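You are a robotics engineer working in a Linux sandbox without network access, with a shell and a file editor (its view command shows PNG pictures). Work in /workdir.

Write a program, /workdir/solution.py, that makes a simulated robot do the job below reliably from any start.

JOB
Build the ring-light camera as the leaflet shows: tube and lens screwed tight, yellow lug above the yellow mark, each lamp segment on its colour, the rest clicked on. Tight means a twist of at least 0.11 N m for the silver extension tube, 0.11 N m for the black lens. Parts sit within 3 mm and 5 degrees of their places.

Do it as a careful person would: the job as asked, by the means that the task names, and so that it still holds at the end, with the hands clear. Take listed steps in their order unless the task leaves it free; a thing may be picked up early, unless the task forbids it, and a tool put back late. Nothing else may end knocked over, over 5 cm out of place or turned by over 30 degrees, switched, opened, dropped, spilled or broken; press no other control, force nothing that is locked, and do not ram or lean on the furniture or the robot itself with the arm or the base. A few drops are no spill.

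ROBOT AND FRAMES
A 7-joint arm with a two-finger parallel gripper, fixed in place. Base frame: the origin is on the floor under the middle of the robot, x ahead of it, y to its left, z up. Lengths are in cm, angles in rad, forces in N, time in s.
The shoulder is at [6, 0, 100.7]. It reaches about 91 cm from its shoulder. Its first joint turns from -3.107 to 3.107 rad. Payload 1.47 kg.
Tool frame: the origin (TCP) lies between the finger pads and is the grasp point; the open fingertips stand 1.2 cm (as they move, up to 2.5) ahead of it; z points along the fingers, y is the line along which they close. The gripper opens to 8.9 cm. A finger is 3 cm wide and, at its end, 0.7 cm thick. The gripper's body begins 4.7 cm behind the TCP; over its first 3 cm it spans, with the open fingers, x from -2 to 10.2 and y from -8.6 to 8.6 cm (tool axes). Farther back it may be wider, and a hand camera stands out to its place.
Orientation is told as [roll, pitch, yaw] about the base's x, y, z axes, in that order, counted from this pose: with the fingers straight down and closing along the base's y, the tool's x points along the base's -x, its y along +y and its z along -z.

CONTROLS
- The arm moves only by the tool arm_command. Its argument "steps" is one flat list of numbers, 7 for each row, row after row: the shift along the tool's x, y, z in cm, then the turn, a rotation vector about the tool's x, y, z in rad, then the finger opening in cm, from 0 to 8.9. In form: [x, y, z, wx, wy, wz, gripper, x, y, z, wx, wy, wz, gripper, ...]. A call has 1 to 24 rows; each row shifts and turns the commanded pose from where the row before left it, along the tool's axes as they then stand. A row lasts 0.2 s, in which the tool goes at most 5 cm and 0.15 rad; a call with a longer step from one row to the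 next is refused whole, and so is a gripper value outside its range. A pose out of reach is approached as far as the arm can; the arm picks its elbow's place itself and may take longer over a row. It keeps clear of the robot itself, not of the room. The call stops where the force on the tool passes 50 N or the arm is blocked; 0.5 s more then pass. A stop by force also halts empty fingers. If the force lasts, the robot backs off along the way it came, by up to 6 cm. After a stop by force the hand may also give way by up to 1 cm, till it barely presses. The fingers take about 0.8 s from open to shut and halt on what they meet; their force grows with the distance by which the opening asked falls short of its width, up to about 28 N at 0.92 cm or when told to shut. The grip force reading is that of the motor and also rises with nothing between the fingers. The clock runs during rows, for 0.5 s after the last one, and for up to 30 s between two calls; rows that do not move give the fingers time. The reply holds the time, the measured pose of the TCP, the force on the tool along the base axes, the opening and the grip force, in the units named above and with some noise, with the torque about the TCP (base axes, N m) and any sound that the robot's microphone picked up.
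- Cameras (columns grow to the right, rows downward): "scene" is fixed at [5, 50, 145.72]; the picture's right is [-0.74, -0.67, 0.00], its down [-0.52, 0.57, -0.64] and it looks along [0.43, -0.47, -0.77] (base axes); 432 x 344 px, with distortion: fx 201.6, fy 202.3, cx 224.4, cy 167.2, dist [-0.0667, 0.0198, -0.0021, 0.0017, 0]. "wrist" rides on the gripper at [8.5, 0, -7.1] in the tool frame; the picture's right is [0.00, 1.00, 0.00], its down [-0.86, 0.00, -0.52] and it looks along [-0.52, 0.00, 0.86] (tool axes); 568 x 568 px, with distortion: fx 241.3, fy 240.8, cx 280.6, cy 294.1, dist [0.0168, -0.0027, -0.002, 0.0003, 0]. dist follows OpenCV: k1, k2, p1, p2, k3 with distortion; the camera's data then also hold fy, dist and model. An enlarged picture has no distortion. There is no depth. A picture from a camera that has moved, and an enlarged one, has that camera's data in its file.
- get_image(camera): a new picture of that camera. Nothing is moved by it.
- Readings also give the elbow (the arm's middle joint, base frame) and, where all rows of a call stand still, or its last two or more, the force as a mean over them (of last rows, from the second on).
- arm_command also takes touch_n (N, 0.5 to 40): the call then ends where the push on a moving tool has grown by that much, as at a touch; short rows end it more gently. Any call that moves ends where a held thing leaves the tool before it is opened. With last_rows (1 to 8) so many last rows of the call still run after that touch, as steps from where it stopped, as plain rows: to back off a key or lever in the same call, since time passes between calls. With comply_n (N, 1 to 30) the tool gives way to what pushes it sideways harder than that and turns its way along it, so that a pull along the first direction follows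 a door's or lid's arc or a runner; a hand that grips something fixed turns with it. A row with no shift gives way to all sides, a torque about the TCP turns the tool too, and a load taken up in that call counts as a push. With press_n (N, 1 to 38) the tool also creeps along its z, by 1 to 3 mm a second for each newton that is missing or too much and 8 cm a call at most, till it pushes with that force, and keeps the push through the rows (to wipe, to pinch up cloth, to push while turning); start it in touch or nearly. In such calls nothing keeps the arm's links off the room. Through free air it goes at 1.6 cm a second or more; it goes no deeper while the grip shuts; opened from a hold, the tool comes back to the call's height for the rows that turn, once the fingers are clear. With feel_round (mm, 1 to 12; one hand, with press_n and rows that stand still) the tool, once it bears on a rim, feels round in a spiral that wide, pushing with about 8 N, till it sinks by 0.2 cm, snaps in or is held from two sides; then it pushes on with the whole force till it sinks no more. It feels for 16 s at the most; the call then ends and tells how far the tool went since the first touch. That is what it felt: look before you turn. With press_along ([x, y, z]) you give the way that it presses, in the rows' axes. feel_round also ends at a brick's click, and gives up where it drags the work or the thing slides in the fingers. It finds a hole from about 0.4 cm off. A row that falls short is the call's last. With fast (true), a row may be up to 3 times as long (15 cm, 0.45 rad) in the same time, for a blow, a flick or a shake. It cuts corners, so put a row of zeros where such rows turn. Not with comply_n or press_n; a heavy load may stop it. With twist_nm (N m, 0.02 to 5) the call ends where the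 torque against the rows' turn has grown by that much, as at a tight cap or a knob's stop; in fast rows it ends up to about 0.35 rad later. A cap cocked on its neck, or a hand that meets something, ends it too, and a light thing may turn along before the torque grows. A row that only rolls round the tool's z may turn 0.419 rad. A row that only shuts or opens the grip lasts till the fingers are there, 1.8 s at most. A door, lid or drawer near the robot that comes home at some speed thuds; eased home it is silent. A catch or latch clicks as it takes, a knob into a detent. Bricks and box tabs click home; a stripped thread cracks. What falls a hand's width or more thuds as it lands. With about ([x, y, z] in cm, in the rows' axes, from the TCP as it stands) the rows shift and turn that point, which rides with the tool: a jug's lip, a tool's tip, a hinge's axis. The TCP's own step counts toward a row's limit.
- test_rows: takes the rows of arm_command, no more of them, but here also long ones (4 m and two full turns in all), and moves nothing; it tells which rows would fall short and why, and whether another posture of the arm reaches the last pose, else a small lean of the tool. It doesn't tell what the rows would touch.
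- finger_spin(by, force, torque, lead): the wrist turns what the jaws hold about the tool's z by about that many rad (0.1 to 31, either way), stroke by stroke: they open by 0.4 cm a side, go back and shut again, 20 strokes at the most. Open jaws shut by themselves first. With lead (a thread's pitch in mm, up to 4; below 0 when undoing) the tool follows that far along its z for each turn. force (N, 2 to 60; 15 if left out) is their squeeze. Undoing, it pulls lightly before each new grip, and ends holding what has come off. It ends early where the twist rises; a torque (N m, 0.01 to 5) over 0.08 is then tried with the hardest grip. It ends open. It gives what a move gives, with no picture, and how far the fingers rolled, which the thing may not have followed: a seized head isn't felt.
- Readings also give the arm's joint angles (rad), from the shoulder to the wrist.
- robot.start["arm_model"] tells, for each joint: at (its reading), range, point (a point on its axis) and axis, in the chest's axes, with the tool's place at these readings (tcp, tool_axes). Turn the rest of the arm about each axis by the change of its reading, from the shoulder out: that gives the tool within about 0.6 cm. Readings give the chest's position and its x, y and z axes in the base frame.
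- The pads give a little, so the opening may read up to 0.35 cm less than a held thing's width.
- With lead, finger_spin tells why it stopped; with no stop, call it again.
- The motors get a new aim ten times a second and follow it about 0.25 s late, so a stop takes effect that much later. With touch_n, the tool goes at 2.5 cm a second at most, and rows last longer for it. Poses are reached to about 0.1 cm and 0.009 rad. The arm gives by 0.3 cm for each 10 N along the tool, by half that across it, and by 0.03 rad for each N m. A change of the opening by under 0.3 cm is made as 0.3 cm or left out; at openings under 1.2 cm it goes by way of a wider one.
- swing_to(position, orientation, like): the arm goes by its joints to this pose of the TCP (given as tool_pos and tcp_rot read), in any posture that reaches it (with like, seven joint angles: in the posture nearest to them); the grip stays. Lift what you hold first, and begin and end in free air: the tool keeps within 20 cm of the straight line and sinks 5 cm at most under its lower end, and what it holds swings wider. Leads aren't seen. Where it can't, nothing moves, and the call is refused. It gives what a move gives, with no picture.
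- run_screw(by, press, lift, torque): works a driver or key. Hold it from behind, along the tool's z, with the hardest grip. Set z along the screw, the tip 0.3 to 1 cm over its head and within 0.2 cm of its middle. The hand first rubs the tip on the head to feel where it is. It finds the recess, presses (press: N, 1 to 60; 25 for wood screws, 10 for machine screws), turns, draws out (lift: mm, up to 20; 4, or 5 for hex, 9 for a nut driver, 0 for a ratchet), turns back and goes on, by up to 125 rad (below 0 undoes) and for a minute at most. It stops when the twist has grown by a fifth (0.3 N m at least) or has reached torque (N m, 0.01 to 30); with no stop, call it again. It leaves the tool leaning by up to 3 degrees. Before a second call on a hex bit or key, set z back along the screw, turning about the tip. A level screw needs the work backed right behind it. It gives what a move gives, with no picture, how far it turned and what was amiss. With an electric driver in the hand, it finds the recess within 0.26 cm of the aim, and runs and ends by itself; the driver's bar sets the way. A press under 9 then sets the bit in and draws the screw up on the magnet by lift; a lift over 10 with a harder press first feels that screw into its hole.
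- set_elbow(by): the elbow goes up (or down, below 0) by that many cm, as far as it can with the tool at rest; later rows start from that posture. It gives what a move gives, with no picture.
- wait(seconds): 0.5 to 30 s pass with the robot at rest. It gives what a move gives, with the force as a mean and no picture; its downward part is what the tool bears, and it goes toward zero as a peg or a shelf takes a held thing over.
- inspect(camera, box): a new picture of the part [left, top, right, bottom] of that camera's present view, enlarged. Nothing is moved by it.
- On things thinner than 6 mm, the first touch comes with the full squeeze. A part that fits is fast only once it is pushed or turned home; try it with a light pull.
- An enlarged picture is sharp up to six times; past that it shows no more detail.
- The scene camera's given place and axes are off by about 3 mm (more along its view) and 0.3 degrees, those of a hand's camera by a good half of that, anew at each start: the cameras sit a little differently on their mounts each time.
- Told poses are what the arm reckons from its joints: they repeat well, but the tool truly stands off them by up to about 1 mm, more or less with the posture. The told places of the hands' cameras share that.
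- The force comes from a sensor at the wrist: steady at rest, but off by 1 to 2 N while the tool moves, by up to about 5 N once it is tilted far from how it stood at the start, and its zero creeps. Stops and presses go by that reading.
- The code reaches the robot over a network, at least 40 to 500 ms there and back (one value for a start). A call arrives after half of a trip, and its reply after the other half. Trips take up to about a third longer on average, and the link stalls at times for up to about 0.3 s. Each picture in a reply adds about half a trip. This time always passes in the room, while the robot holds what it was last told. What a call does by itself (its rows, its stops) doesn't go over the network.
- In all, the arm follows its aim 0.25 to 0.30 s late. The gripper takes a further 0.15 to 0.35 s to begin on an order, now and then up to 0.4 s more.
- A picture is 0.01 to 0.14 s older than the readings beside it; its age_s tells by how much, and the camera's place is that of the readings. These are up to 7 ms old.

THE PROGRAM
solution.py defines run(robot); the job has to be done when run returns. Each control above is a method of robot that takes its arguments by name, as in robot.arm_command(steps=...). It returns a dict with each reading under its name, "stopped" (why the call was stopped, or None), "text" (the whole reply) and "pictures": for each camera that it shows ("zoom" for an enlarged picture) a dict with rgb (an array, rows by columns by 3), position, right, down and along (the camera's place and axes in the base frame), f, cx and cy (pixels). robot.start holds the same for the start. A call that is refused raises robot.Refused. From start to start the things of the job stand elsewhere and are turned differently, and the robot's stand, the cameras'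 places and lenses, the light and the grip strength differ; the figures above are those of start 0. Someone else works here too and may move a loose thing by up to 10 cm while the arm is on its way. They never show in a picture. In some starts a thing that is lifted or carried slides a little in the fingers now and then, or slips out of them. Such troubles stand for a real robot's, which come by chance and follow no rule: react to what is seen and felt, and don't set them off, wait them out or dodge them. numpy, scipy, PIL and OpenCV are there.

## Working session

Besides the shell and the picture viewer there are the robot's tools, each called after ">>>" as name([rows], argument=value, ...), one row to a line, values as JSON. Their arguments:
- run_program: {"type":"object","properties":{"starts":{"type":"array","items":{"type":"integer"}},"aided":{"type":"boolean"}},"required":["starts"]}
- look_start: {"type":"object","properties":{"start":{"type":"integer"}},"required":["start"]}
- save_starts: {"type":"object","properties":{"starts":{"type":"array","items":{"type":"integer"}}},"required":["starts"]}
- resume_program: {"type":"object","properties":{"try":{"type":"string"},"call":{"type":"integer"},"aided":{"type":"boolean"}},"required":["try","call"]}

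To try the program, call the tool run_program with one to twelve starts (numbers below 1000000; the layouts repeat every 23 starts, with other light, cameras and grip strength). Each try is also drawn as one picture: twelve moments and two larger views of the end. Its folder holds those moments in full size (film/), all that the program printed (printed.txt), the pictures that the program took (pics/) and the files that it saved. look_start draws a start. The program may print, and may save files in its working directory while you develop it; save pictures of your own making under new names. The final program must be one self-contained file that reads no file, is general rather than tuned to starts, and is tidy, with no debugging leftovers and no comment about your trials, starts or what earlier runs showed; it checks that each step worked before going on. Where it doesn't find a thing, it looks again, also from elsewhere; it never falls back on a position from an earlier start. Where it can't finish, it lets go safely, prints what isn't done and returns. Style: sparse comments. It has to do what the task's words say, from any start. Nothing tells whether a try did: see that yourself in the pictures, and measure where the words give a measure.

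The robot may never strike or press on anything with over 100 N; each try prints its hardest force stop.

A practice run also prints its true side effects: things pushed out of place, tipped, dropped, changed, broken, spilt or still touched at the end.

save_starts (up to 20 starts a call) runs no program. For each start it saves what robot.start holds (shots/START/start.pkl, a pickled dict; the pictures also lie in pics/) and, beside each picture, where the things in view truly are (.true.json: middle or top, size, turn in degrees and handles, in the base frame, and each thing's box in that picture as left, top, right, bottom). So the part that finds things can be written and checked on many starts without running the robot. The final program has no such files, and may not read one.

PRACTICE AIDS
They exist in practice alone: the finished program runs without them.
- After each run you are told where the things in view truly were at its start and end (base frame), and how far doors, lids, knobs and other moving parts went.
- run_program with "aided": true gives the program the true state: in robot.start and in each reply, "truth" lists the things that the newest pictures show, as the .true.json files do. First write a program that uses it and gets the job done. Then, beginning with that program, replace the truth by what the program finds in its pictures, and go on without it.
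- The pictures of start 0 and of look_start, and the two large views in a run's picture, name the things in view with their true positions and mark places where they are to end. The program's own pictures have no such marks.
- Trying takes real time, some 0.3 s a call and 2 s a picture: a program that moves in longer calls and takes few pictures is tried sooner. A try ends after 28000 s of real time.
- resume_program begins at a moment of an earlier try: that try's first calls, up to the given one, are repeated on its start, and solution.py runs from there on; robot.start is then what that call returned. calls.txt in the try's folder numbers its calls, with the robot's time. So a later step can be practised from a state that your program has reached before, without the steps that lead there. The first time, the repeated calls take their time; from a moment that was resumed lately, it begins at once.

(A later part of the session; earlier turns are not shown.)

```bash
cd /workdir && cat src/f_space.py src/g_worker.py
```

```text
# ---------------------------------------------------------------- keeping clear

BENCH = (45, 10), 75
CEILING, CLUTTER_HEIGHT = 109.0, 27.0
WORK_REACH = 65.0
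LEANS, ALL_LEANS = np.radians([0, 12, 22, 31, 39]), np.radians([-38, -30, -20, -10, 0, 10, 20, 31, 42, 52, 60])
PAD = np.array(list(product(np.linspace(-1.5, 1.5, 16), [0], np.linspace(-3, 0, 16))))
FOREARM_HULL, WRIST_HULL = Shape([Ring(0, 4.8, -28, 0)]), Shape([Ring(0, 4.8, -8, 8)])


def arm_hull(tool, angles, opening):
    wrist = joint_frames(angles)[4]
    return [(hand_shape(round(opening, 1)), tool), (FOREARM_HULL, wrist),
            (WRIST_HULL, nudged(wrist, (0, 0, 0, PI / 2, 0, 0)))]


def gaps_to(hull, bodies, far=3.0):
    """How near the hull comes to each of the bodies."""
    gaps = np.full(len(bodies) + 1, far)
    if bodies:
        points = np.vstack([carry(pose, shape.skin) for shape, pose in bodies])
        owner = np.repeat(np.arange(len(bodies)), [len(shape.skin) for shape, _ in bodies])
        for shape, pose in hull:
            local = carry(inverse(pose), points)
            near = ((local > shape.low - far) & (local < shape.high + far)).all(1)
            if near.any():
                np.minimum.at(gaps, owner[near], shape.gap(local[near]))
    return gaps


def signed_distance(mask):
    inside, outside = (cv2.distanceTransform(side.astype(np.uint8), cv2.DIST_L2, 5) for side in (mask, ~mask))
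    return np.clip(inside - outside, -200, 200) * CELL


def wide_open(grip):
    return min(grip.width + 1.5, 8.9)


def handy(tool):
    """Whether the tool points down steeply enough to work over the bench."""
    return tool[2, 2] < 0 and abs(tool[2, 1]) < 0.6 and -0.66 < tool[2, 0] < 0.89


def laid(shape, attitudes, place):
    """Poses in which the shape rests at a place, turned every way."""
    poses = [frame(axes=rotation(yaw * UP) @ axes) for axes, yaw in product(attitudes, circle(12))]
    return [shifted(pose, place - heights(shape, pose).min() * UP) for pose in poses]


def upright(pose):
    return tilt_of(pose) < 0.05


def grip_pose(shape, pose, grip, lean, bite):
    """The tool's pose with the middle of the pads' contact on the grip's place; a bite under 1 is shallower."""
    across = pose[:3, :3] @ level(grip.heading + PI / 2)
    ahead = unit(np.cross(across, UP))
    centre, half = carry(pose, (grip.x, grip.y, (grip.low + grip.high) / 2)), (grip.high - grip.low) / 2
    depth = bite * min(half, centre[2] - heights(shape, pose).min() - 0.16)
    axes = tool_axes(0, lean)
    pad = (PAD + fingertip(grip.width) * UP) @ axes.T
    lift = -depth - pad[:, 2].min()
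    middle = pad[pad[:, 2] + lift <= depth + 0.01].mean(0)
    return frame(centre, np.stack([ahead, across, np.cross(ahead, across)], 1)) @ frame((-middle[0], 0, lift), axes)


Plan = namedtuple("Plan", "cost grip hold")


class Space:
    """What stands on the bench, and the grips, places and paths that keep clear of it."""

    def __init__(self, kit):
        self.kit, self.grid = kit, ground_grid(*BENCH, TABLE)
        self.mat = np.ones(self.grid.shape[:2], bool)
        self.clutter = signed_distance(~self.mat)

    def covered(self, bodies, margin):
        return np.min([shape.plan_gap(carry(inverse(pose), self.grid)) for shape, pose in bodies], 0) < margin

    def lookup(self, chart, points):
        cells = (points[..., :2] - self.grid[0, 0, :2]) / CELL
        return sample(chart.astype(np.float32, copy=False), np.clip(cells, 0, len(chart) - 1))

    def chart(self, overhead):
        """Whatever lies behind the mat's near edge and is neither mat nor a part counts as clutter."""
        mat = (np.max(overhead.layers("mat", 0), 0) > 0.5).astype(np.uint8)
        mat = cv2.morphologyEx(mat, cv2.MORPH_OPEN, np.ones((3, 3))) | self.covered(self.kit.bodies(), 1.2)
        self.mat = cv2.morphologyEx(mat, cv2.MORPH_CLOSE, np.ones((11, 11))) > 0
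        behind = [self.lookup(self.mat, SHOULDER + share * (self.grid - SHOULDER)) for share in np.linspace(0.2, 1, 20)]
        self.clutter = signed_distance(~self.mat & (np.max(behind, 0) > 0.5))

    def clutter_gap(self, hull):
        """Clutter is taken to be tall and to lean back a little."""
        points = np.vstack([carry(pose, shape.skin[::3]) for shape, pose in hull])
        height = points[:, 2] - TABLE
        return np.maximum(0.25 * height - self.lookup(self.clutter, points), height - CLUTTER_HEIGHT).min()

    def strain(self, tool, opening, part):
        """How awkward a pose of the tool at a part is; infinite where it can't be taken."""
        if not handy(tool):
            return np.inf
        angles, spare = posture(tool)[0], posture(shifted(tool, 2 * UP))[1]
        if spare < LEAST_SPARE or abs(angles[6]) > ROLL_LIMIT or abs(angles[4]) > 1.7 or angles[5] < 0.2:
            return np.inf
        hull = arm_hull(tool, angles, opening)
        gaps = gaps_to(hull, self.kit.bodies(part))
        if min(gaps.min(), heights(*hull[0]).min() - TABLE) < 0.05:
            return np.inf
        crowding = (np.maximum(2 - np.r_[gaps, self.clutter_gap(hull)], 0) ** 2).sum()
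        return crowding + 1.5 / spare + 0.04 * angles[6] ** 2 + angles[4] ** 2 + 3 * (PI - tilt_of(tool))

    def easiest(self, part, goals, hold, opening):
        """Of several poses for a held part, the one that strains least, and that strain."""
        costs = [self.strain(goal @ inverse(hold), opening, part) for goal in goals]
        return int(np.argmin(costs)), min(costs)

    def pickups(self, part, pose, to_fit=False):
        """The ways to grip a part that lies at this pose, the easiest first."""
        ways = product(part.rest.grips, LEANS if upright(pose) else ALL_LEANS, (1, 0.3))
        if to_fit and part not in self.kit.pillars:
            ways = [(grip, 0, 1) for grip in part.rest.grips if grip.fits and upright(pose)]
        plans = []
        for grip, lean, bite in ways:
            tool = grip_pose(part.shape, pose, grip, lean, bite)
            plans.append(Plan(self.strain(tool, wide_open(grip), part) + 20 * (1 - bite), grip, inverse(tool) @ pose))
        return sorted((plan for plan in plans if plan.cost < np.inf), key=lambda plan: plan.cost)

    def plan(self, part, pickups, goals):
        """The best of the pickups for bringing the part to one of the goals."""
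        best = Plan(np.inf, None, None)
        for cost, grip, hold in pickups:
            if cost < best.cost:
                cost += self.easiest(part, goals, hold, grip.width + 0.9)[1]
            if cost < best.cost:
                best = Plan(cost, grip, hold)
        return best

    def free_spots(self, part, lie, reserved=()):
        """Poses on the bare mat within easy reach, the roomiest and nearest first."""
        room = signed_distance(self.mat & ~self.covered([*self.kit.bodies(part), *reserved], 0))
        places = self.grid[::5, ::5].reshape(-1, 3)
        places = places[(np.abs(reach_to(places) - 50) < 21) & (self.lookup(room, places) > 2)]
        trip = length(places - part.pose[:3, 3]) + length(places - self.kit.base.pose[:3, 3])
        farthest, widest = (62, 3) if upright(part.pose) else (50, 8)
        spots = []
        for pose in laid(part.shape, [lie], (0, 0, 0)):
            gap = self.lookup(room, places[:, None] + carry(pose, part.shape.skin[::2])).min(1)
            cost = 0.04 * trip + 0.15 * np.maximum(reach_to(places) - farthest, 0) - np.minimum(gap, widest)
            spots += [(cost[i], pose, places[i]) for i in np.flatnonzero(gap > 0.8)]
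        return (shifted(pose, place) for _, pose, place in sorted(spots, key=lambda spot: spot[0])[:1500])

    def prospect(self, part, spot, goals, better):
        """The strain of going on from a spot: to one of the goals, or else to a better way of lying."""
        cost = self.plan(part, self.pickups(part, spot, True), goals or [spot]).cost
        if cost == np.inf and better:
            cost = self.plan(part, self.pickups(part, spot), laid(part.shape, better, (*spot[:2, 3], TABLE))).cost
        return cost

    def relocation(self, part, pickups, goals=(), reserved=()):
        """A pickup and a spot for it, with the part as near to upright as the hand can turn it."""
        for better, rank in zip([[], *part.rest.lies], part.rest.lies):
            ways = [(plan, lie) for plan, lie in product(pickups, rank) if handy(frame(axes=lie) @ inverse(plan.hold))]
            for plan, lie in ways[:4]:
                options = []
                for spot in self.free_spots(part, lie, reserved):
                    cost = self.strain(spot @ inverse(plan.hold), wide_open(plan.grip), part)
                    if cost < np.inf:
                        cost += self.prospect(part, spot, goals, better)
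                    if cost < np.inf:
                        options.append((cost + 0.03 * len(options), spot))
                    if len(options) > 40:
                        break
                if options:
                    return plan, min(options, key=lambda option: option[0])[1]
        return None, None

    def fallen(self, part):
        """The pose at which a part that drops straight down first meets something."""
        skin, bodies = carry(part.pose, part.shape.skin), self.kit.bodies(part)
        drops = np.linspace(0, skin[:, 2].min() - TABLE, 60)
        hits = (drop for drop in drops if gap_from(bodies, skin - drop * UP).min() < -0.1)
        return shifted(part.pose, -next(hits, drops[-1]) * UP)

    def districts(self, point):
        """Places from which to search all of the mat that is within reach, the nearest first."""
        places = self.grid[::60, ::60].reshape(-1, 3)
        places = places[(self.lookup(signed_distance(self.mat), places) > -5) & (reach_to(places) < 88)]
        return places[np.argsort(length(places - point))] + 2 * UP

    def slide_inward(self, part):
        """The poses along which to slide a part into reach, and the loose parts that are in the way."""
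        room, options = signed_distance(self.mat), []
        others = [other for other in self.kit.on_bench() if other is not part and other.pose is not None]
        for angle in bearing(part.pose[:3, 3]) + np.radians(np.arange(-60, 61, 10)):
            way = -np.arange(0.5, 25, 0.5)[:, None] * level(angle)
            near = np.flatnonzero(reach_to(part.pose[:3, 3] + way) < WORK_REACH - 1.3)
            if len(near):
                poses = [shifted(part.pose, shift) for shift in way[:near[0] + 1]]
                gaps = gaps_to([(part.shape, pose) for pose in poses], [(other.shape, other.pose) for other in others])
                blockers = [other for other, gap in zip(others, gaps) if gap < 1.0]
                edge = self.lookup(room, carry(poses[-1], part.shape.skin)).min()
                cost = 0.3 * len(poses) + 4 * len(blockers) + ((3 - np.clip([*gaps, edge], 1, 3)) ** 2).sum()
                options.append((cost + 99 * (self.kit.holder in blockers or edge < 0.5), poses, blockers))
        return min(options, key=lambda option: option[0])[1:]

    def passable(self, stops, opening, cargo):
        bodies = self.kit.bodies(cargo)
        postures = [posture(stop)[0] for stop in stops]
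        for first, last in zip(postures, postures[1:]):
            for angles in np.linspace(first, last, 2 + int(np.abs(last - first) @ [30, 20, 0, 20, 8, 8, 5])):
                tool = joint_frames(angles)[-1]
                hull = arm_hull(tool, angles, opening)
                if cargo:
                    hull.append((cargo.shape, shifted(tool @ cargo.place, -0.1 * cargo.shape.height * UP)))
                lowest = min(heights(*body).min() for body in hull) - TABLE
                if min(lowest, gaps_to(hull, bodies).min(), self.clutter_gap(hull)) < 1.8:
                    return False
        return True

    def route(self, start, goal, opening, cargo):
        """Poses to swing through, as low as the things on the way allow."""
        for height in [*np.arange(min(start[2, 3], goal[2, 3]), CEILING, 1.5), CEILING]:
            first, last = (within_reach(shifted(end, max(height - end[2, 3], 0) * UP)) for end in (start, goal))
            middle = joint_frames((posture(first)[0] + posture(last)[0]) / 2)[-1]
            inward = -np.clip(reach_to(middle[:3, 3]) - 35, 0, 12) * level(bearing(middle[:3, 3]))
            short = abs(bearing(first[:3, 3]) - bearing(last[:3, 3])) < 1.1
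            for stops in ([first, last] if short else [first, middle, last], [first, shifted(middle, inward), last]):
                if self.passable(stops, opening, cargo):
                    return stops
        return stops


# ---------------------------------------------------------------- looking for parts and moving them

# Bearing (degrees), distance and lean (degrees) of the hand.
SURVEYS = ([(-32, 49, 25), (3, 49, 25), (38, 49, 25), (73, 49, 25)],
           [(90, 56, 28), (55, 56, 28), (20, 56, 28), (-15, 56, 28), (-50, 56, 28), (-25, 38, 8), (20, 38, 8), (65, 38, 8)])
OPEN = 8.9


class Worker:
    def __init__(self, robot):
        self.arm, self.kit = Arm(robot), Kit()
        self.eye, self.space = Eye(self.arm), Space(self.kit)
        self.taken = None

    @property
    def cargo(self):
        return next((part for part in self.kit.parts if part.support is self.arm), None)

    def travel(self, goal):
        arm, goal = self.arm, within_reach(goal)
        first, *stops = self.space.route(arm.pose, goal, max(arm.opening, arm.grip), self.cargo)
        if arm.glide(first) or any(arm.swing(stop) for stop in stops) or arm.glide(goal):
            raise Setback("the arm was stopped on its way")

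    def vantage(self, point):
        """A pose with the camera nearly straight over the point."""
        for lean in np.radians([15, 25, 35, 45]):
            axes = tool_axes(bearing(point), lean)
            ray = tool_axes(bearing(point), lean - 0.21)[:, 2]
            eye = point + ray * (TABLE + 30 - point[2]) / ray[2]
            tool = frame(eye - axes @ self.eye.mounted.pose[:3, 3], axes)
            if posture(tool)[1] > 5:
                break
        return tool

    def look_at(self, part, margin=1.0):
        shape = part.shape
        return self.eye.look(self.kit.bodies(part), carry(part.pose, 0.6 * shape.height * UP),
                             np.hypot(shape.radius, 0.4 * shape.height) + margin)

    def survey(self, stops):
        views = []
        for heading, distance, lean in stops:
            heading = np.radians(heading)
            self.travel(frame(SHOULDER + distance * level(heading) + 6 * UP, tool_axes(heading, np.radians(lean))))
            views.append(self.eye.look([(self.cargo.shape, self.cargo.pose)] if self.cargo else []))
        overhead, loose = Overhead(views, *BENCH), self.kit.on_bench()
        for part in loose:
            pose, score = overhead.search(part.rest)
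            if part.pose is None or (part is not self.kit.holder and score > 0.35):
                part.put(pose)
            overhead.rule_out(part.shape, part.pose)
        self.space.chart(overhead)

    def glance(self, point):
        """Look down on a place and update the parts round it; returns those that were recognised."""
        self.travel(self.vantage(point))
        view = self.eye.look()
        hand, overhead, seen = view.blockers, Overhead([view], point, 24), []
        near = [part for part in self.kit.on_bench() if length(part.pose[:3, 3] - point) < 22]
        for part in self.kit.on_bench():
            if part in near:
                pose, score = overhead.search(part.rest)
                if part is self.kit.holder:
                    pose = part.pose
                view.blockers = hand + self.kit.bodies(part)
                pose, share = refine([view], part.shape, pose, [0.5, 0.5, 0, 0, 0, min(part.rest.period, 0.2)], 0.5)
                if score + share > 1.15:
                    part.put(pose)
                    seen.append(part)
            overhead.rule_out(part.shape, part.pose)
        return seen

    def track_down(self, part, point):
        """Search round a point for a part that may lie any way up, and make sure of it from close by."""
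        bodies = self.kit.bodies(*(rider for rider in self.kit.parts if part in rider.stack))

        def views_of(place, radius):
            for turn in (1.3, PI, -1.3):
                self.travel(self.vantage(place + 10 * level(bearing(place) + turn)))
                yield self.eye.look(bodies, place, radius)

        views = list(views_of(np.r_[point[:2], TABLE + 3], 16))
        for centre in suspects(views, part, point, bodies):
            pose, share = recognise(views, part, centre, bodies)
            if share > 0.45 or centre is point:
                centre = carry(pose, part.shape.middle) if share > 0.45 else point
                pose, share = recognise(list(views_of(centre, part.shape.size + 3)), part, centre, bodies)
                if share > 0.52:
                    part.settle(pose)
                    return True
        return False

    def find(self, part):
        """Look where it was, then round about, then all over the bench."""
        footing = part.stack[-1]
        if not part.astray and (self.kit.base in part.stack[1:] or footing in self.glance(footing.pose[:3, 3])):
            return
        if self.track_down(part, part.middle):
            return
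        if not part.astray:
            self.survey(SURVEYS[1])
            if footing in self.glance(footing.pose[:3, 3]):
                return
        if not any(self.track_down(part, point) for point in self.space.districts(part.middle)):
            raise Lost(f"the {part.name} is nowhere to be seen")

    def calibrate(self):
        """Look at the base from four sides to learn how the camera really sits on the hand."""
        base, views = self.kit.base, []
        self.find(base)
        for turn in np.linspace(2.3, -2.3, 4):
            self.travel(frame(base.pose[:3, 3] + 14 * UP, tool_axes(bearing(base.pose[:3, 3]) + turn)))
            views.append(self.look_at(base))
        error, pose, share = mount_error(views, base.shape, base.pose)
        if share < 0.72:
            raise Setback("the views of the base disagree")
        self.eye.error = self.eye.error @ error
        base.put(pose)

    def measure(self, part):
        pivot, turn = frame(part.middle), min(part.rest.period, 0.05)
        pose, share = hunt(self.look_at(part), part.shape, part.pose,
                           [0.3, 0.3, 0.05, 0, 0, turn], [1.5, 1.5, 0, 0, 0, 3 * turn], pivot)
        if share < 0.45 or abs(pose[2, 3] - part.pose[2, 3]) > 0.4:
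            part.astray = True
            raise Setback(f"the {part.name} is not where it was")
        part.put(pose, part.support)

    def measure_hold(self, part):
        """A held part can slide and swivel between the pads; returns whether it was made out."""
        pads, turn = self.arm.pose @ frame((0, 0, 1.8)), min(part.rest.period, 0.02)
        roam = [2, 0.2, min(part.shape.height, 3.5), 0, 0.3, 8 * turn]
        pose, share = hunt(self.look_at(part, 1.3), part.shape, part.pose, [0.3, 0.1, 0.3, 0.01, 0.08, turn], roam, pads)
        if share > 0.45:
            part.put(pose, self.arm)
        return share > 0.45

    def grasp(self, part, plan):
        arm, tool = self.arm, part.pose @ inverse(plan.hold)
        way = unit(UP - tool[2, 1] * tool[:3, 1])
        clear = heights(part.shape, part.pose).max() - heights(hand_shape(plan.grip.width), tool).min() + 0.7
        self.travel(shifted(tool, clear * way + 3 * UP))
        arm.fingers(wide_open(plan.grip))
        self.measure(part)
        tool = part.pose @ inverse(plan.hold)
        arm.glide(shifted(tool, clear * way), touch_n=6)
        if arm.glide(tool, pace=0.4, touch_n=5) and length(arm.way_to(tool)[:3]) > 0.2:
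            part.astray = True
            raise Setback("the fingers met something")
        arm.trim(tool)
        arm.fingers(0)
        if not -0.95 < arm.opening - plan.grip.width < 0.25:
            raise Setback("the fingers missed it")
        self.taken, part.astray = (plan.grip, part.pose), False
        part.put(part.pose, arm)
        arm.least_opening = arm.opening - 0.7

    def release(self, part, support=None):
        arm = self.arm
        part.put(part.pose, support)
        arm.least_opening = 0.0
        arm.fingers(min(arm.opening + 1.25, OPEN))

    def withdraw(self, part):
        arm = self.arm
        depth = heights(part.shape, part.pose).max() - heights(hand_shape(round(arm.opening, 1)), arm.pose).min()
        arm.rise(2.0, pace=0.7)
        arm.glide(within_reach(shifted(arm.pose, depth * UP)))

    def set_down(self, part, spot):
        arm = self.arm
        self.travel(shifted(spot, 3.5 * UP) @ inverse(part.place))
        sure = self.measure_hold(part)
        if not arm.glide(shifted(spot, 0.8 * UP) @ inverse(part.place), touch_n=4):
            arm.rise(-1.2, pace=0.15, touch_n=2.5)
        self.release(part)
        part.astray = not (sure and upright(spot) and abs(part.pose[2, 3] - TABLE) < 0.4)
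        part.put(spot)
        self.withdraw(part)

    def set_aside(self, part, goals=(), reserved=()):
        """Move a part, with any grip that reaches it, to where the hand gets at it better."""
        plan, spot = self.space.relocation(part, self.space.pickups(part, part.pose), goals, reserved)
        if plan is None:
            raise Setback(f"there is no way to move the {part.name}")
        self.grasp(part, plan)
        self.arm.rise(2.5, pace=0.7)
        self.set_down(part, spot)

    def unload(self):
        part, (grip, origin) = self.cargo, self.taken
        plan, spot = self.space.relocation(part, [Plan(0, grip, part.place)])
        self.set_down(part, spot if plan else origin)

    def draw_base_near(self):
        """Screwing and fitting need the hand upright, which it can only be so far out."""
        arm, base = self.arm, self.kit.base
        if base.astray:
            self.find(base)
        for _ in range(6):
            if reach_to(base.pose[:3, 3]) < WORK_REACH:
                return
            poses, blockers = self.space.slide_inward(base)
            for part in blockers:
                self.find(part)
                self.set_aside(part, reserved=[(base.shape, pose) for pose in poses[::-3]])
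            if not blockers:
                plan = self.space.plan(base, self.space.pickups(base, base.pose), poses[-1:])
                if plan.grip is None:
                    raise Lost("the base is out of reach")
                self.grasp(base, plan)
                arm.step(np.r_[poses[-1][:2, 3] - base.pose[:2, 3], 0, 0, 0, 0], pace=0.4, rest=2)
                arm.bear(0, arm.pose[:3, 3])
                self.release(base)
                base.put(poses[-1])
                self.withdraw(base)
            self.find(base)
        raise Lost("the base is out of reach")
```

```bash
cd /workdir && cat src/h_job.py; cat dev/build.sh dev/debug.py dev/x2.py dev/x3.py dev/res.py
```

```text
# ---------------------------------------------------------------- the job

SEATED, TIGHT, ENOUGH = 5.5, 17.5, 14.0
CAMERA_TOP = 5.4

# A part, its seat on the support, how it is fastened, how far over the seat its foot meets the rim and comes to rest,
# and the opening with which the fingertips bear on its top.
Step = namedtuple("Step", "part support seat fastening rim rest push")


class Builder(Worker):
    def __init__(self, robot):
        super().__init__(robot)
        self.fitted, self.pockets, self.pops_mended = [], {}, 0

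    def steps(self):
        kit, base = self.kit, self.kit.base
        yield Step(kit.camera, base, flat(0, 0, 1.8), "click", 0.8, 0.15, 2.3)
        yield Step(kit.tube, base, flat(0, 0, 5.8), "screw", 0.45, 0.42, None)
        yield Step(kit.lens, base, flat(0, 0, 7.8), "screw", 0.45, 0.42, None)
        yield Step(kit.filter, base, flat(0, 0, 11.8), "click", 0.6, 0.15, 3.4)
        for pillar, x in zip(kit.pillars, sorted((-POST_X, POST_X), key=lambda x: -reach_to(carry(base.pose, (x, 0, 0))))):
            yield Step(pillar, base, flat(x, 0, 1.7), "click", 1.1, 0.15, 0.0)
        yield Step(kit.housing, base, flat(0, 0, 12.6), None, 1.5, 0.3, None)
        self.persist("reading the housing's colours", self.read_pockets)
        for colour, angle in self.pockets.items():
            seat = flat(0, 0, 0.4, angle) @ flat(-ARC_X, 0, 0)
            yield Step(kit.segments[colour], kit.housing, seat, None, 0.7, 0.25, None)
        yield Step(kit.diffuser, kit.housing, flat(0, 0, 0.4), "click", 1.1, 0.3, 7.0)

    def read_pockets(self):
        housing, colours = self.kit.housing, list(self.kit.segments)
        self.travel(self.vantage(housing.pose[:3, 3]))
        view = self.eye.look()
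        patches = [carry(housing.pose, arc(4.3, 0.4, 0, a - 0.3, a + 0.3)[:, :3]) for a in POCKETS]
        shares = [{colour: sample(view.paints[colour], view.project(patch)).mean() for colour in colours}
                  for patch in patches]
        order = max(permutations(colours), key=lambda order: sum(map(dict.get, shares, order)))
        if sorted(map(dict.get, shares, order))[1] < 0.3:
            raise Setback("they don't show")
        self.pockets = dict(zip(order, POCKETS))

    def seats(self, step, lift=0.0):
        turns = np.arange(0, 2 * PI - 0.01, step.part.rest.period or PI / 6)
        return [step.support.pose @ step.seat @ flat(0, 0, lift, turn) for turn in turns]

    def in_seat(self, step, pose, lift):
        off, period = inverse(self.seats(step)[0]) @ pose, step.part.rest.period
        return (length(off[:2, 3]) < 0.25 and -0.28 < off[2, 3] < lift + 0.28
                and max(tilt_of(off), period and abs(wrap(yaw_of(off), period))) < 0.07)

    def fetch(self, step):
        """Take the part in a grip from which it can be fitted, unless it has fallen into its seat."""
        part = step.part
        for _ in range(6):
            self.find(part)
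            if part.astray and self.in_seat(step, part.pose, step.rest):
                part.astray = False
                return part.put(part.pose, step.support)
            goals = self.seats(step, step.rest + 0.1)
            plan = self.space.plan(part, self.space.pickups(part, part.pose, to_fit=True), goals)
            if plan.grip:
                self.grasp(part, plan)
                return self.arm.rise(2.5, pace=0.7)
            self.set_aside(part, goals)
        raise Lost(f"no grip suits the {part.name}")

    def offer(self, step):
        """Lower the held part until it rests in its seat, looking again whenever it stops short."""
        arm, part = self.arm, step.part
        for attempt in range(4):
            index, strain = self.space.easiest(part, self.seats(step, step.rest + 0.3), part.place, arm.opening + 0.9)
            if strain == np.inf:
                self.unload()
                raise Setback("it has shifted too far in the fingers")
            hover = within_reach(self.seats(step, step.rim + 2 + part.shape.height / 8)[index] @ inverse(part.place))
            if length(arm.way_to(hover)) > 0.3:
                self.travel(hover)
            self.measure(step.support)
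            if not self.measure_hold(part):
                raise Setback("it sits askew in the fingers")
            seat = self.seats(step)[index]
            above = shifted(seat, (step.rim + 0.35) * UP + 0.1 * (attempt > 1) * level(2.5 * attempt))
            if not arm.glide(above @ inverse(part.place), touch_n=5):
                arm.trim(above @ inverse(part.place), part.place[:3, 3], 0.025, 12)
                arm.tare()
                if self.sink(part, seat[2, 3] + step.rest):
                    return
            arm.rise(step.rim + 1.0, pace=0.5)
        raise Setback("it doesn't go into its seat")

    def sink(self, part, height):
        arm = self.arm
        for force in (4, 7, 0):
            if arm.load[2] < 2.5:
                arm.rise(height - part.pose[2, 3] - 0.5, pace=0.12, touch_n=2.5)
            if part.pose[2, 3] < height + 0.15:
                return part.pose[2, 3] > height - 0.45
            arm.bear(force, part.pose[:3, 3])
        return False

    def lacks_click(self, step):
        return self.arm.snaps - self.arm.pops < sum(each.fastening == "click" for each in [*self.fitted, step])

    def press(self, step, point, forces):
        for force in forces:
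            if self.lacks_click(step) and (force < 16 or self.arm.load[2] > 3):
                self.arm.bear(force, point)
        self.arm.bear(0, point)

    def push_top(self, step, pushed, turn):
        """Press on a part's top with the fingertips."""
        arm, part = self.arm, pushed.part
        top = carry(self.seats(pushed)[0], part.shape.height * UP)
        axes = [tool_axes(yaw_of(arm.pose) + yaw, lean) for yaw in circle(12) for lean in LEANS[:3]]
        tools = [frame(top - fingertip(pushed.push) * each[:, 2], each) for each in axes]
        tool = min(tools, key=lambda tool: self.space.strain(shifted(tool, 0.3 * UP), pushed.push, part)
                   + 0.5 * abs(abs(posture(tool)[0][6] - arm.angles[6]) - turn))
        if length(arm.way_to(tool) * [1, 1, 0, 1, 1, 1]) > 0.5:
            self.travel(shifted(tool, 2.5 * UP))
        arm.fingers(pushed.push)
        arm.glide(shifted(tool, UP))
        arm.tare()
        arm.rise(-1.4, pace=0.15, touch_n=2.5)
        self.press(step, top, (8, 15, 21, 26, 30, 34))
        arm.rise(2.2)

    def push_corners(self, step):
        """A camera that has popped loose is drawn up by what is screwed on it, then pushed home by its corners."""
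        arm, base = self.arm, self.kit.base
        heading = bearing(base.middle) + wrap(yaw_of(base.pose) + PI / 4 - bearing(base.middle), PI / 2)
        tool = inverse(base.pose) @ frame(carry(base.pose, (CAMERA_TOP + fingertip(4.3)) * UP), tool_axes(heading))
        self.travel(shifted(base.pose @ tool, 9 * UP))
        arm.fingers(5.2)
        self.measure(base)
        above = shifted(base.pose @ tool, 0.9 * UP)
        if arm.glide(above, pace=0.4, touch_n=4):
            raise Setback("the fingers met something")
        arm.trim(above)
        arm.tare()
        arm.fingers(0)
        arm.rise(0.45, pace=0.1, touch_n=7)
        arm.fingers(4.3)
        arm.rise(-2, pace=0.15, touch_n=2.5)
        self.press(step, base.middle, (8, 15, 21, 25, 28))
        arm.fingers(5.2)
        arm.rise(9, pace=0.7)

    def secure(self, step):
        """Press until each click fit has been heard to snap, and again where one has popped."""
        for turn in (0, 0, 1):
            if self.lacks_click(step) and step.fastening == "click":
                self.push_top(step, step, turn)
            for earlier in reversed(self.fitted):
                if self.lacks_click(step) and self.arm.pops > self.pops_mended:
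                    if earlier.part in self.kit.pillars:
                        self.push_top(step, earlier, turn)
                    elif earlier.part is self.kit.camera and step.fastening == "screw":
                        self.push_corners(step)
        if self.lacks_click(step):
            raise (Setback if self.arm.pops > self.pops_mended else Misfit)("no click was heard")
        self.pops_mended = self.arm.pops

    def screw(self, step):
        """Turn it down in strokes with a light grip that gives way to side forces, then tighten it."""
        arm, grip = self.arm, step.part.rest.grips[0]
        tcp = carry(self.seats(step)[0], (grip.low + fingertip(grip.width) + 0.3) * UP)
        if length(arm.pose[:3, 3] - tcp) > 1.5:
            self.travel(frame(tcp + 5 * UP, tool_axes(bearing(tcp))))
            arm.fingers(wide_open(grip))
            arm.rise(-5, pace=0.4, touch_n=5)
        for _ in range(7):
            arm.roll(tcp, -2.6 - arm.angles[6])
            arm.tare()
            arm.fingers(grip.width + 0.1)
            arm.fingers(grip.width - 0.4)
            if abs(arm.opening - grip.width) > 0.25:
                step.part.astray = True
                raise Misfit("it is not on its thread")
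            while arm.angles[6] < 2.0 and arm.load[5] < SEATED:
                tcp += 0.025 * (arm.load[:3] - UP)
                arm.roll(tcp, 0.4)
            twist = self.tighten() if arm.load[5] >= SEATED else 0.0
            arm.fingers(grip.width + 1.0)
            if twist - arm.load[5] > ENOUGH:
                print(f"{step.part.name}: tightened to {(twist - arm.load[5]) / 100:.2f} N m")
                return self.withdraw(step.part)
        raise Misfit("the thread doesn't take")

    def tighten(self):
        arm = self.arm
        arm.fingers(0)
        for _ in range(12):
            if arm.load[5] < TIGHT:
                arm.rows([(0, 0, 0, 0, 0, 0.03), STILL, STILL])
        twist = arm.load[5]
        arm.bear(0, arm.pose[:3, 3])
        return twist

    def check(self, step, lift=0.0):
        """See that the part lies in its seat, or by lift over it where it has yet to be pressed home."""
        part, spin = step.part, min(step.part.rest.period, 0.03)
        for turn in (1.2, -1.2, None):
            seat = min(self.seats(step, lift), key=lambda seat: abs(wrap(yaw_of(seat) - yaw_of(part.pose))))
            part.put(seat, step.support)
            slack = np.array([0.2, 0.2, 0.2, 0.03, 0.03, spin])
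            pose, share = hunt(self.look_at(part), part.shape, seat, slack, 5 * slack, seat)
            if share > 0.5 and self.in_seat(step, pose, lift):
                return
            if turn:
                top = carry(seat, part.shape.height * UP)
                self.travel(frame(top + 6 * UP, tool_axes(bearing(top) + turn)))
                self.measure(step.support)
        part.astray = bool(lift) or not step.fastening
        raise (Misfit if part.astray else Setback)("it doesn't sit in its place")

    def place(self, step):
        part = step.part
        if not self.cargo:
            self.fetch(step)
        if self.cargo:
            self.offer(step)
            if part in self.kit.pillars:
                self.press(step, part.pose[:3, 3], (8, 15, 21, 25))
            self.release(part, step.support)
            if step.fastening != "screw":
                self.withdraw(part)
            if step.fastening == "click" and self.lacks_click(step):
                self.check(step, step.rest)

    def fit(self, step, done):
        if step.support.astray:
            step.support.astray, self.kit.base.astray = False, True
            self.find(self.kit.base)
        try:
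            for stage in [self.place, *[self.screw] * (step.fastening == "screw"), self.secure, self.check][len(done):]:
                done.append(stage(step))
        except Misfit:
            done.clear()
            raise
        self.fitted.append(step)

    def recover(self):
        arm, part = self.arm, self.cargo
        if part and not arm.least_opening:
            part.put(self.space.fallen(part))
            part.astray = True
        if not self.cargo:
            arm.fingers(min(arm.opening + 1.25, OPEN))
        arm.glide(within_reach(shifted(arm.pose, 4 * UP)), pace=0.7)

    def persist(self, what, action, *arguments):
        for attempt in range(8):
            try:
                if attempt:
                    self.recover()
                if self.cargo and self.cargo not in self.kit.pillars:
                    self.unload()
                return action(*arguments)
            except (Setback, self.arm.robot.Refused) as setback:
                print(f"{what}: {setback}")
        raise Lost(f"{what} failed again and again")

    def build(self):
        self.arm.rise(SHOULDER[2] + 6 - self.arm.pose[2, 3])
        self.persist("looking round", self.survey, SURVEYS[0])
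        self.persist("checking the camera", self.calibrate)
        self.persist("drawing the base near", self.draw_base_near)
        for step in self.steps():
            self.persist(f"fitting the {step.part.name}", self.fit, step, [])
            print(f"{step.part.name}: fitted")

    def stand_clear(self):
        if self.cargo:
            self.unload()
        heading = bearing(self.arm.pose[:3, 3])
        self.travel(frame(SHOULDER + 38 * level(heading) + 6 * UP, tool_axes(heading, 0.3)))


def run(robot):
    builder = Builder(robot)
    try:
        builder.build()
        print("The ring-light camera is built.")
    except Lost as reason:
        print(f"Not finished: {reason}.")
    builder.persist("standing clear", builder.stand_clear)
cd /workdir; if [ "$1" = clean ]; then cat src/*.py > solution.py; else cat src/*.py dev/debug.py $1 > solution.py; fi; python -m py_compile solution.py; wc -l solution.py


# ---- development logging
import pickle, sys, time, traceback
np.set_printoptions(precision=2, suppress=True, linewidth=200)
_F = open('log.txt', 'w'); _S = dict(n=0, t=0, pic=0, looks=[], fits=[]); _print = print
def _log(*a): _print(f"{_S['n']:4d} {_S['t']:6.1f}", *a, file=_F, flush=True)
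def print(*a):
    _log('PRINT', *a)
    if 'fitted' not in a[0] and 'tightened' not in a[0]: _print(_S['n'], *a)
_read = Arm.read
def _r(self, reply):
    st = [f.name for f in traceback.extract_stack()[:-1] if f.name not in ('rows', 'step', 'persist', 'build', 'run', '<genexpr>', '_w', '_f')][-3:]
    _S['n'] += reply is not self.robot.start; _S['t'] = reply['t']
    try: return _read(self, reply)
    finally:
        _log('  ', '.'.join(st), self.pose[:3, 3], 'W', self.load.round(0).astype(int), 'op', self.opening, 'q7 %.2f' % self.angles[6],
             ('HEARD ' + str(reply['heard'])) if reply.get('heard') else '', ('STOP ' + reply['stopped'][:110]) if reply['stopped'] else '')
Arm.read = _r
_look = Eye.look
def _l(self, *a, **k):
    v = _look(self, *a, **k); _S['n'] += 1; _S['pic'] += 1; v.no = _S['n']
    _S['looks'].append(dict(n=v.no, pose=v.pose, f=v.f, middle=v.middle, tool=self.arm.pose, opening=self.arm.opening,
                            bodies=[(_name(s), p) for s, p in v.blockers[1:]]))
    return v
Eye.look = _l
def _name(shape): return [k for k, s in globals().items() if s is shape][0]
_hunt = hunt
def hunt(view, shape, pose, slack, roam, pivot):
    t = time.process_time(); p, q = _hunt(view, shape, pose, slack, roam, pivot); d = inverse(pivot) @ p @ inverse(pose) @ pivot
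    who = traceback.extract_stack()[-2].name
    _log('FIT', who, _name(shape), p[:3, 3], '%.1f' % np.degrees(yaw_of(p)), 'd', d[:3, 3], np.degrees(rotvec(d[:3, :3])).round(1), 'q %.2f' % q, '%.1fs' % (time.process_time() - t))
    _S['fits'].append(dict(n=view.no, who=who, shape=_name(shape), start=pose, pose=p, q=q, slack=slack, roam=roam, pivot=pivot))
    return p, q
_rec = recognise
def recognise(views, part, centre, bodies):
    t = time.process_time(); p, q = _rec(views, part, centre, bodies)
    _log('REC', part.name, 'from', centre, 'middle', carry(p, part.shape.middle), 'tilt %.0f q %.2f %.1fs' % (np.degrees(tilt_of(p)), q, time.process_time() - t))
    _S.setdefault('recs', []).append(dict(ns=[v.no for v in views], part=part.name, centre=centre, pose=p, q=q))
    return p, q
_fit = Builder.fit
def _f(self, step, done):
    k, a = self.kit, self.arm
    _S.setdefault('states', {})[_S['n']] = dict(
        parts=[('arm' if p.support is a else p.support and p.support.name, p.place, p.astray) for p in k.parts], error=self.eye.error,
        mat=np.packbits(self.space.mat), clutter=np.packbits(self.space.clutter > 0), fitted=len(self.fitted), pockets=self.pockets, done=list(done),
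        arm=(a.grip, a.least_opening, a.snaps, a.pops, a.rest_load), mended=self.pops_mended, taken=self.taken and (tuple(self.taken[0]), self.taken[1]))
    _log('STATE', step.part.name); return _fit(self, step, done)
Builder.fit = _f
def _wrap(cls, name, show):
    f = getattr(cls, name)
    def _w(self, *a, **k):
        r = f(self, *a, **k); _log('##', name, show(self, r, *a)); return r
    setattr(cls, name, _w)
def _at(p): return f'{p.name}@{p.pose[0, 3]:.1f},{p.pose[1, 3]:.1f},{np.degrees(yaw_of(p.pose)):.0f}'
_wrap(Worker, 'survey', lambda s, r, *a: [_at(p) for p in s.kit.on_bench()])
_wrap(Worker, 'glance', lambda s, r, *a: [_at(p) for p in r])
_wrap(Worker, 'calibrate', lambda s, r: (s.eye.error[:3, 3], 1e3 * rotvec(s.eye.error[:3, :3])))
_wrap(Builder, 'sink', lambda s, r, part, h: f'{part.name} {r} over rest {part.pose[2, 3] - h:.2f}')
_wrap(Space, 'relocation', lambda s, r, part, *a: r[0] and 'lean %.0f -> %.0f, tilt %.0f -> %.0f at %s cost %.1f' % (
    *np.degrees(np.arcsin([(p @ inverse(r[0].hold))[2, 0] for p in (part.pose, r[1])])), np.degrees(tilt_of(part.pose)), np.degrees(tilt_of(r[1])), r[1][:2, 3], r[0].cost))
_run = run
def run(robot):
    _ins = robot.inspect
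    def ins(**k):
        r = _ins(**k); _S.setdefault('truth', {})[_S['n'] + 1] = r.get('truth'); return r
    robot.inspect = ins
    try: _run(robot)
    finally:
        pickle.dump(_S, open('log.pkl', 'wb')); _print('calls', _S['n'], 't', _S['t'])
_persist = Builder.persist
_recover = Builder.recover
def _rc(self):
    _S['rec'] = _S.get('rec', 0) + 1
    if _S['rec'] == 5: raise Lost('dev limit')
    _recover(self)
Builder.recover = _rc
# ---- simulated drops
_rng=None;_dropped=set();_P=0.6
_travel=Worker.travel
def _tr(self,goal):
    global _rng
    a,part=self.arm,self.cargo
    _rng=_rng or np.random.default_rng(int(a.robot.start['pictures']['wrist']['rgb'].sum()))
    if part and part.name not in _dropped and any(f.name=='offer' for f in traceback.extract_stack()):
        _dropped.add(part.name)
        if _rng.random()<(_P/2 if 'segment' in part.name or 'pillar' in part.name else _P):
            goal=within_reach(goal);stops=self.space.route(a.pose,goal,a.opening,part);f=_rng.uniform(0.1,1.25)
            q=posture(stops[0])[0]*(1-f)+posture(stops[-1])[0]*f
            _travel(self,goal if f>1 else joint_frames(q)[-1])
            v=a.pose[:3,:3].T@(unit((goal-a.pose)[:3,3]*[1,1,0])*_rng.uniform(0,1.5) if f<1 else _rng.normal(size=3)*[.12,.12,0])
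            lo,a.least_opening=a.least_opening,0;a.grip=a.opening+1;a.rows([np.r_[v,0,0,0]]*3+[STILL]*3)
            _log('DROP',part.name,'f %.2f'%f,part.pose[:3,3]);a.rise(1.0);a.least_opening=lo;a.fingers(0)
    _travel(self,goal)
Worker.travel=_tr
_td=Worker.track_down
def _t(self,part,point):
    _S['td']=_S.get('td',0)+1
    if _S['td']>3:raise Lost('dev limit')
    r=_td(self,part,point)
    if r:_S['td']=0
    return r
Worker.track_down=_t
# usage: res.py RUN_START CALL  -> dev/state.py (append to build; resumes Builder at a STATE line)
import sys,pickle,zlib,base64
a,b=sys.argv[1].split('_');S=pickle.load(open(f'/workdir/runs/{a}_start{b}/log.pkl','rb'));n=int(sys.argv[2])
blob=base64.b64encode(zlib.compress(pickle.dumps(S['states'][n])))
open('/workdir/dev/state.py','w').write(f'''
import zlib,base64
_ST=pickle.loads(zlib.decompress(base64.b64decode({blob!r})));_N={n};_MORE={int(sys.argv[3]) if len(sys.argv)>3 else 1}
def _build(self):
    k,a,s=self.kit,self.arm,_ST;by={{p.name:p for p in k.parts}};by['arm']=a
    for p,(sup,place,astray) in zip(k.parts,s['parts']):p.support,p.place,p.astray=by.get(sup),place,astray
    un=lambda x:np.unpackbits(x)[:self.space.mat.size].reshape(self.space.mat.shape)>0
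    self.eye.error,self.space.mat,self.space.clutter=s['error'],un(s['mat']),signed_distance(un(s['clutter']))
    a.grip,a.least_opening,a.snaps,a.pops,a.rest_load=s['arm'];self.pops_mended=s['mended'];self.pockets=s['pockets']
    self.taken=s['taken'] and (Grip(*s['taken'][0]),s['taken'][1])
    if self.pockets:self.read_pockets=lambda:None
    for i,step in enumerate(self.steps()):
        if i<s['fitted']:self.fitted.append(step);continue
        self.persist(f"fitting the {{step.part.name}}",self.fit,step,s['done'] if i==s['fitted'] else []);print(step.part.name+': done')
        if i+1>=s['fitted']+_MORE:break
Builder.build=_build
_run2=run
def run(robot):
    robot.start['pictures']=robot.get_image(camera='wrist')['pictures'];_S['n']=_N+1;_run2(robot)
''')
```

```bash
cd /workdir && cat dev/ov.py dev/rv.py dev/ed.py dev/lg.sh dev/rl.sh dev/pic.py; nproc; ls runs | tail -30
```

```text
import sys,glob,pickle
from common import *
from mos import mos
class Run:
    def __init__(s,tag):
        a,b=tag.split('_');s.d=f'/workdir/runs/{a}_start{b}';s.S=pickle.load(open(s.d+'/log.pkl','rb'));s.tag=tag
        L=s.S['looks'];s.looks={l['n']:l for l in L};s.fits={}
        for f in s.S['fits']:s.fits[f['n']]=f
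        s.files=dict(zip(s.looks,sorted(glob.glob(s.d+'/pics/*_zoom.png'),key=lambda f:int(f.split('/')[-1].split('_')[0]))[-len(L):]))
    def view(s,n):
        l=s.looks[n];pic=dict(rgb=cv2.imread(s.files[n])[...,::-1],f=l['f'],cx=l['middle'][0],cy=l['middle'][1])
        return View(pic,l['pose'],[(hand_shape(round(l['opening'],1),False),l['tool'])]+[(globals()[k],p) for k,p in l['bodies']])
def paint(v,items):
    im=v.rgb[...,::-1].clip(0,255).astype(np.uint8).copy()
    for (shape,pose),c in zip(items,[(255,0,255),(0,255,255),(255,255,0)]*9):
        for u in v.project(carry(pose,v.edges_of(shape,pose)[:,:3])):cv2.circle(im,tuple(int(x*16) for x in u),18,c,-1,cv2.LINE_AA,4)
    return im
if __name__=='__main__':
    ims=[]
    for t in sys.argv[3:]:
        r,n=t.split(':');R=Run(r);f=R.fits.get(int(n));ims.append(paint(R.view(int(n)),[(globals()[f['shape']],f['pose'])] if f else []))
    mos(ims,'/tmp/a.png',int(sys.argv[1]),int(sys.argv[2]))
# usage: rv.py cols size run_start:call[:view] ...
from ov import *
ims=[];K={p.name:p for p in Kit().parts}
for t in sys.argv[3:]:
    r,n,*w=t.split(':');R=Run(r);f=max((f for f in R.S['recs'] if f['ns'][-1]==int(n)),key=lambda f:f['q'])
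    for i in (w[0] if w else '012'):ims.append(draw(R.view(f['ns'][int(i)]),[(K[f['part']].shape,f['pose'])],1))
mos(ims,'/tmp/a.png',int(sys.argv[1]),int(sys.argv[2]))
def sub(f,a,b,n=1):
    f='/workdir/src/'+[x for x in __import__('os').listdir('/workdir/src') if x.startswith(f)][0] if len(f)==1 else f
    s=open(f).read();assert s.count(a)>=1,(f,a);assert n==0 or s.count(a)==n,(f,a,s.count(a));open(f,'w').write(s.replace(a,b))
def cut(f,a,b,new):
    f='/workdir/src/'+[x for x in __import__('os').listdir('/workdir/src') if x.startswith(f)][0] if len(f)==1 else f
    s=open(f).read();i=s.index(a);j=s.index(b,i) if b else len(s);open(f,'w').write(s[:i]+new+s[j:])
# usage: lg.sh run start from to [exclude-regex]
awk -v a=$3 -v b=$4 '$1>=a && $1<=b' /workdir/runs/$1_start$2/log.txt | grep -v -E "${5:-trim|travel|look}" | sed 's/  */ /g; s/\[ /[/g; s/STOP stopped in row/STOP/; s/: the force on the tool.*//; s/: the torque grew.*/ tq/; s/fit\.//' | cut -d' ' -f2,4- | cut -c1-${W:-130}
# usage: rl.sh run start [from to]
awk -v a=${3:-0} -v b=${4:-99999} '$1>=a && $1<=b' /workdir/runs/$1_start$2/log.txt | grep -E "${G:-REC|DROP|reloc|PRINT fitting|Not fin}" | sed 's/  */ /g; s/\[ /[/g; s/ \]/]/g; s/^ //; s/from \[[^]]*\] middle //; s/ lamp segment//; s/extension //; s/PRINT fitting the //; s/## relocation/RELOC/' | cut -d' ' -f1,3- | cut -c1-130
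# usage: pic.py out cols size run_start:call ...
import sys,glob,pickle
from mos import mos
def path(tag):
    r,n=tag.split(':');d=f"/workdir/runs/{r.split('_')[0]}_start{r.split('_')[1]}"
    S=pickle.load(open(d+'/log.pkl','rb'));ns=[l['n'] for l in S['looks']]
    return sorted(glob.glob(d+'/pics/*_zoom.png'),key=lambda f:int(f.split('/')[-1].split('_')[0]))[-len(ns):][ns.index(int(n))]
if __name__=='__main__': mos([path(t) for t in sys.argv[4:]],sys.argv[1],int(sys.argv[2]),int(sys.argv[3]))
2
026_start48
027_start48
028_start46
029_start48
030_start48
031_start48
032_start46
032_start48
032_start49
032_start55
033_start46
034_start60
034_start61
034_start62
034_start63
034_start64
034_start65
034_start66
034_start67
034_start68
034_start69
034_start70
034_start71
035_start68
036_start68
037_start68
038_start46
039_start46
040_start46
040_start48
```

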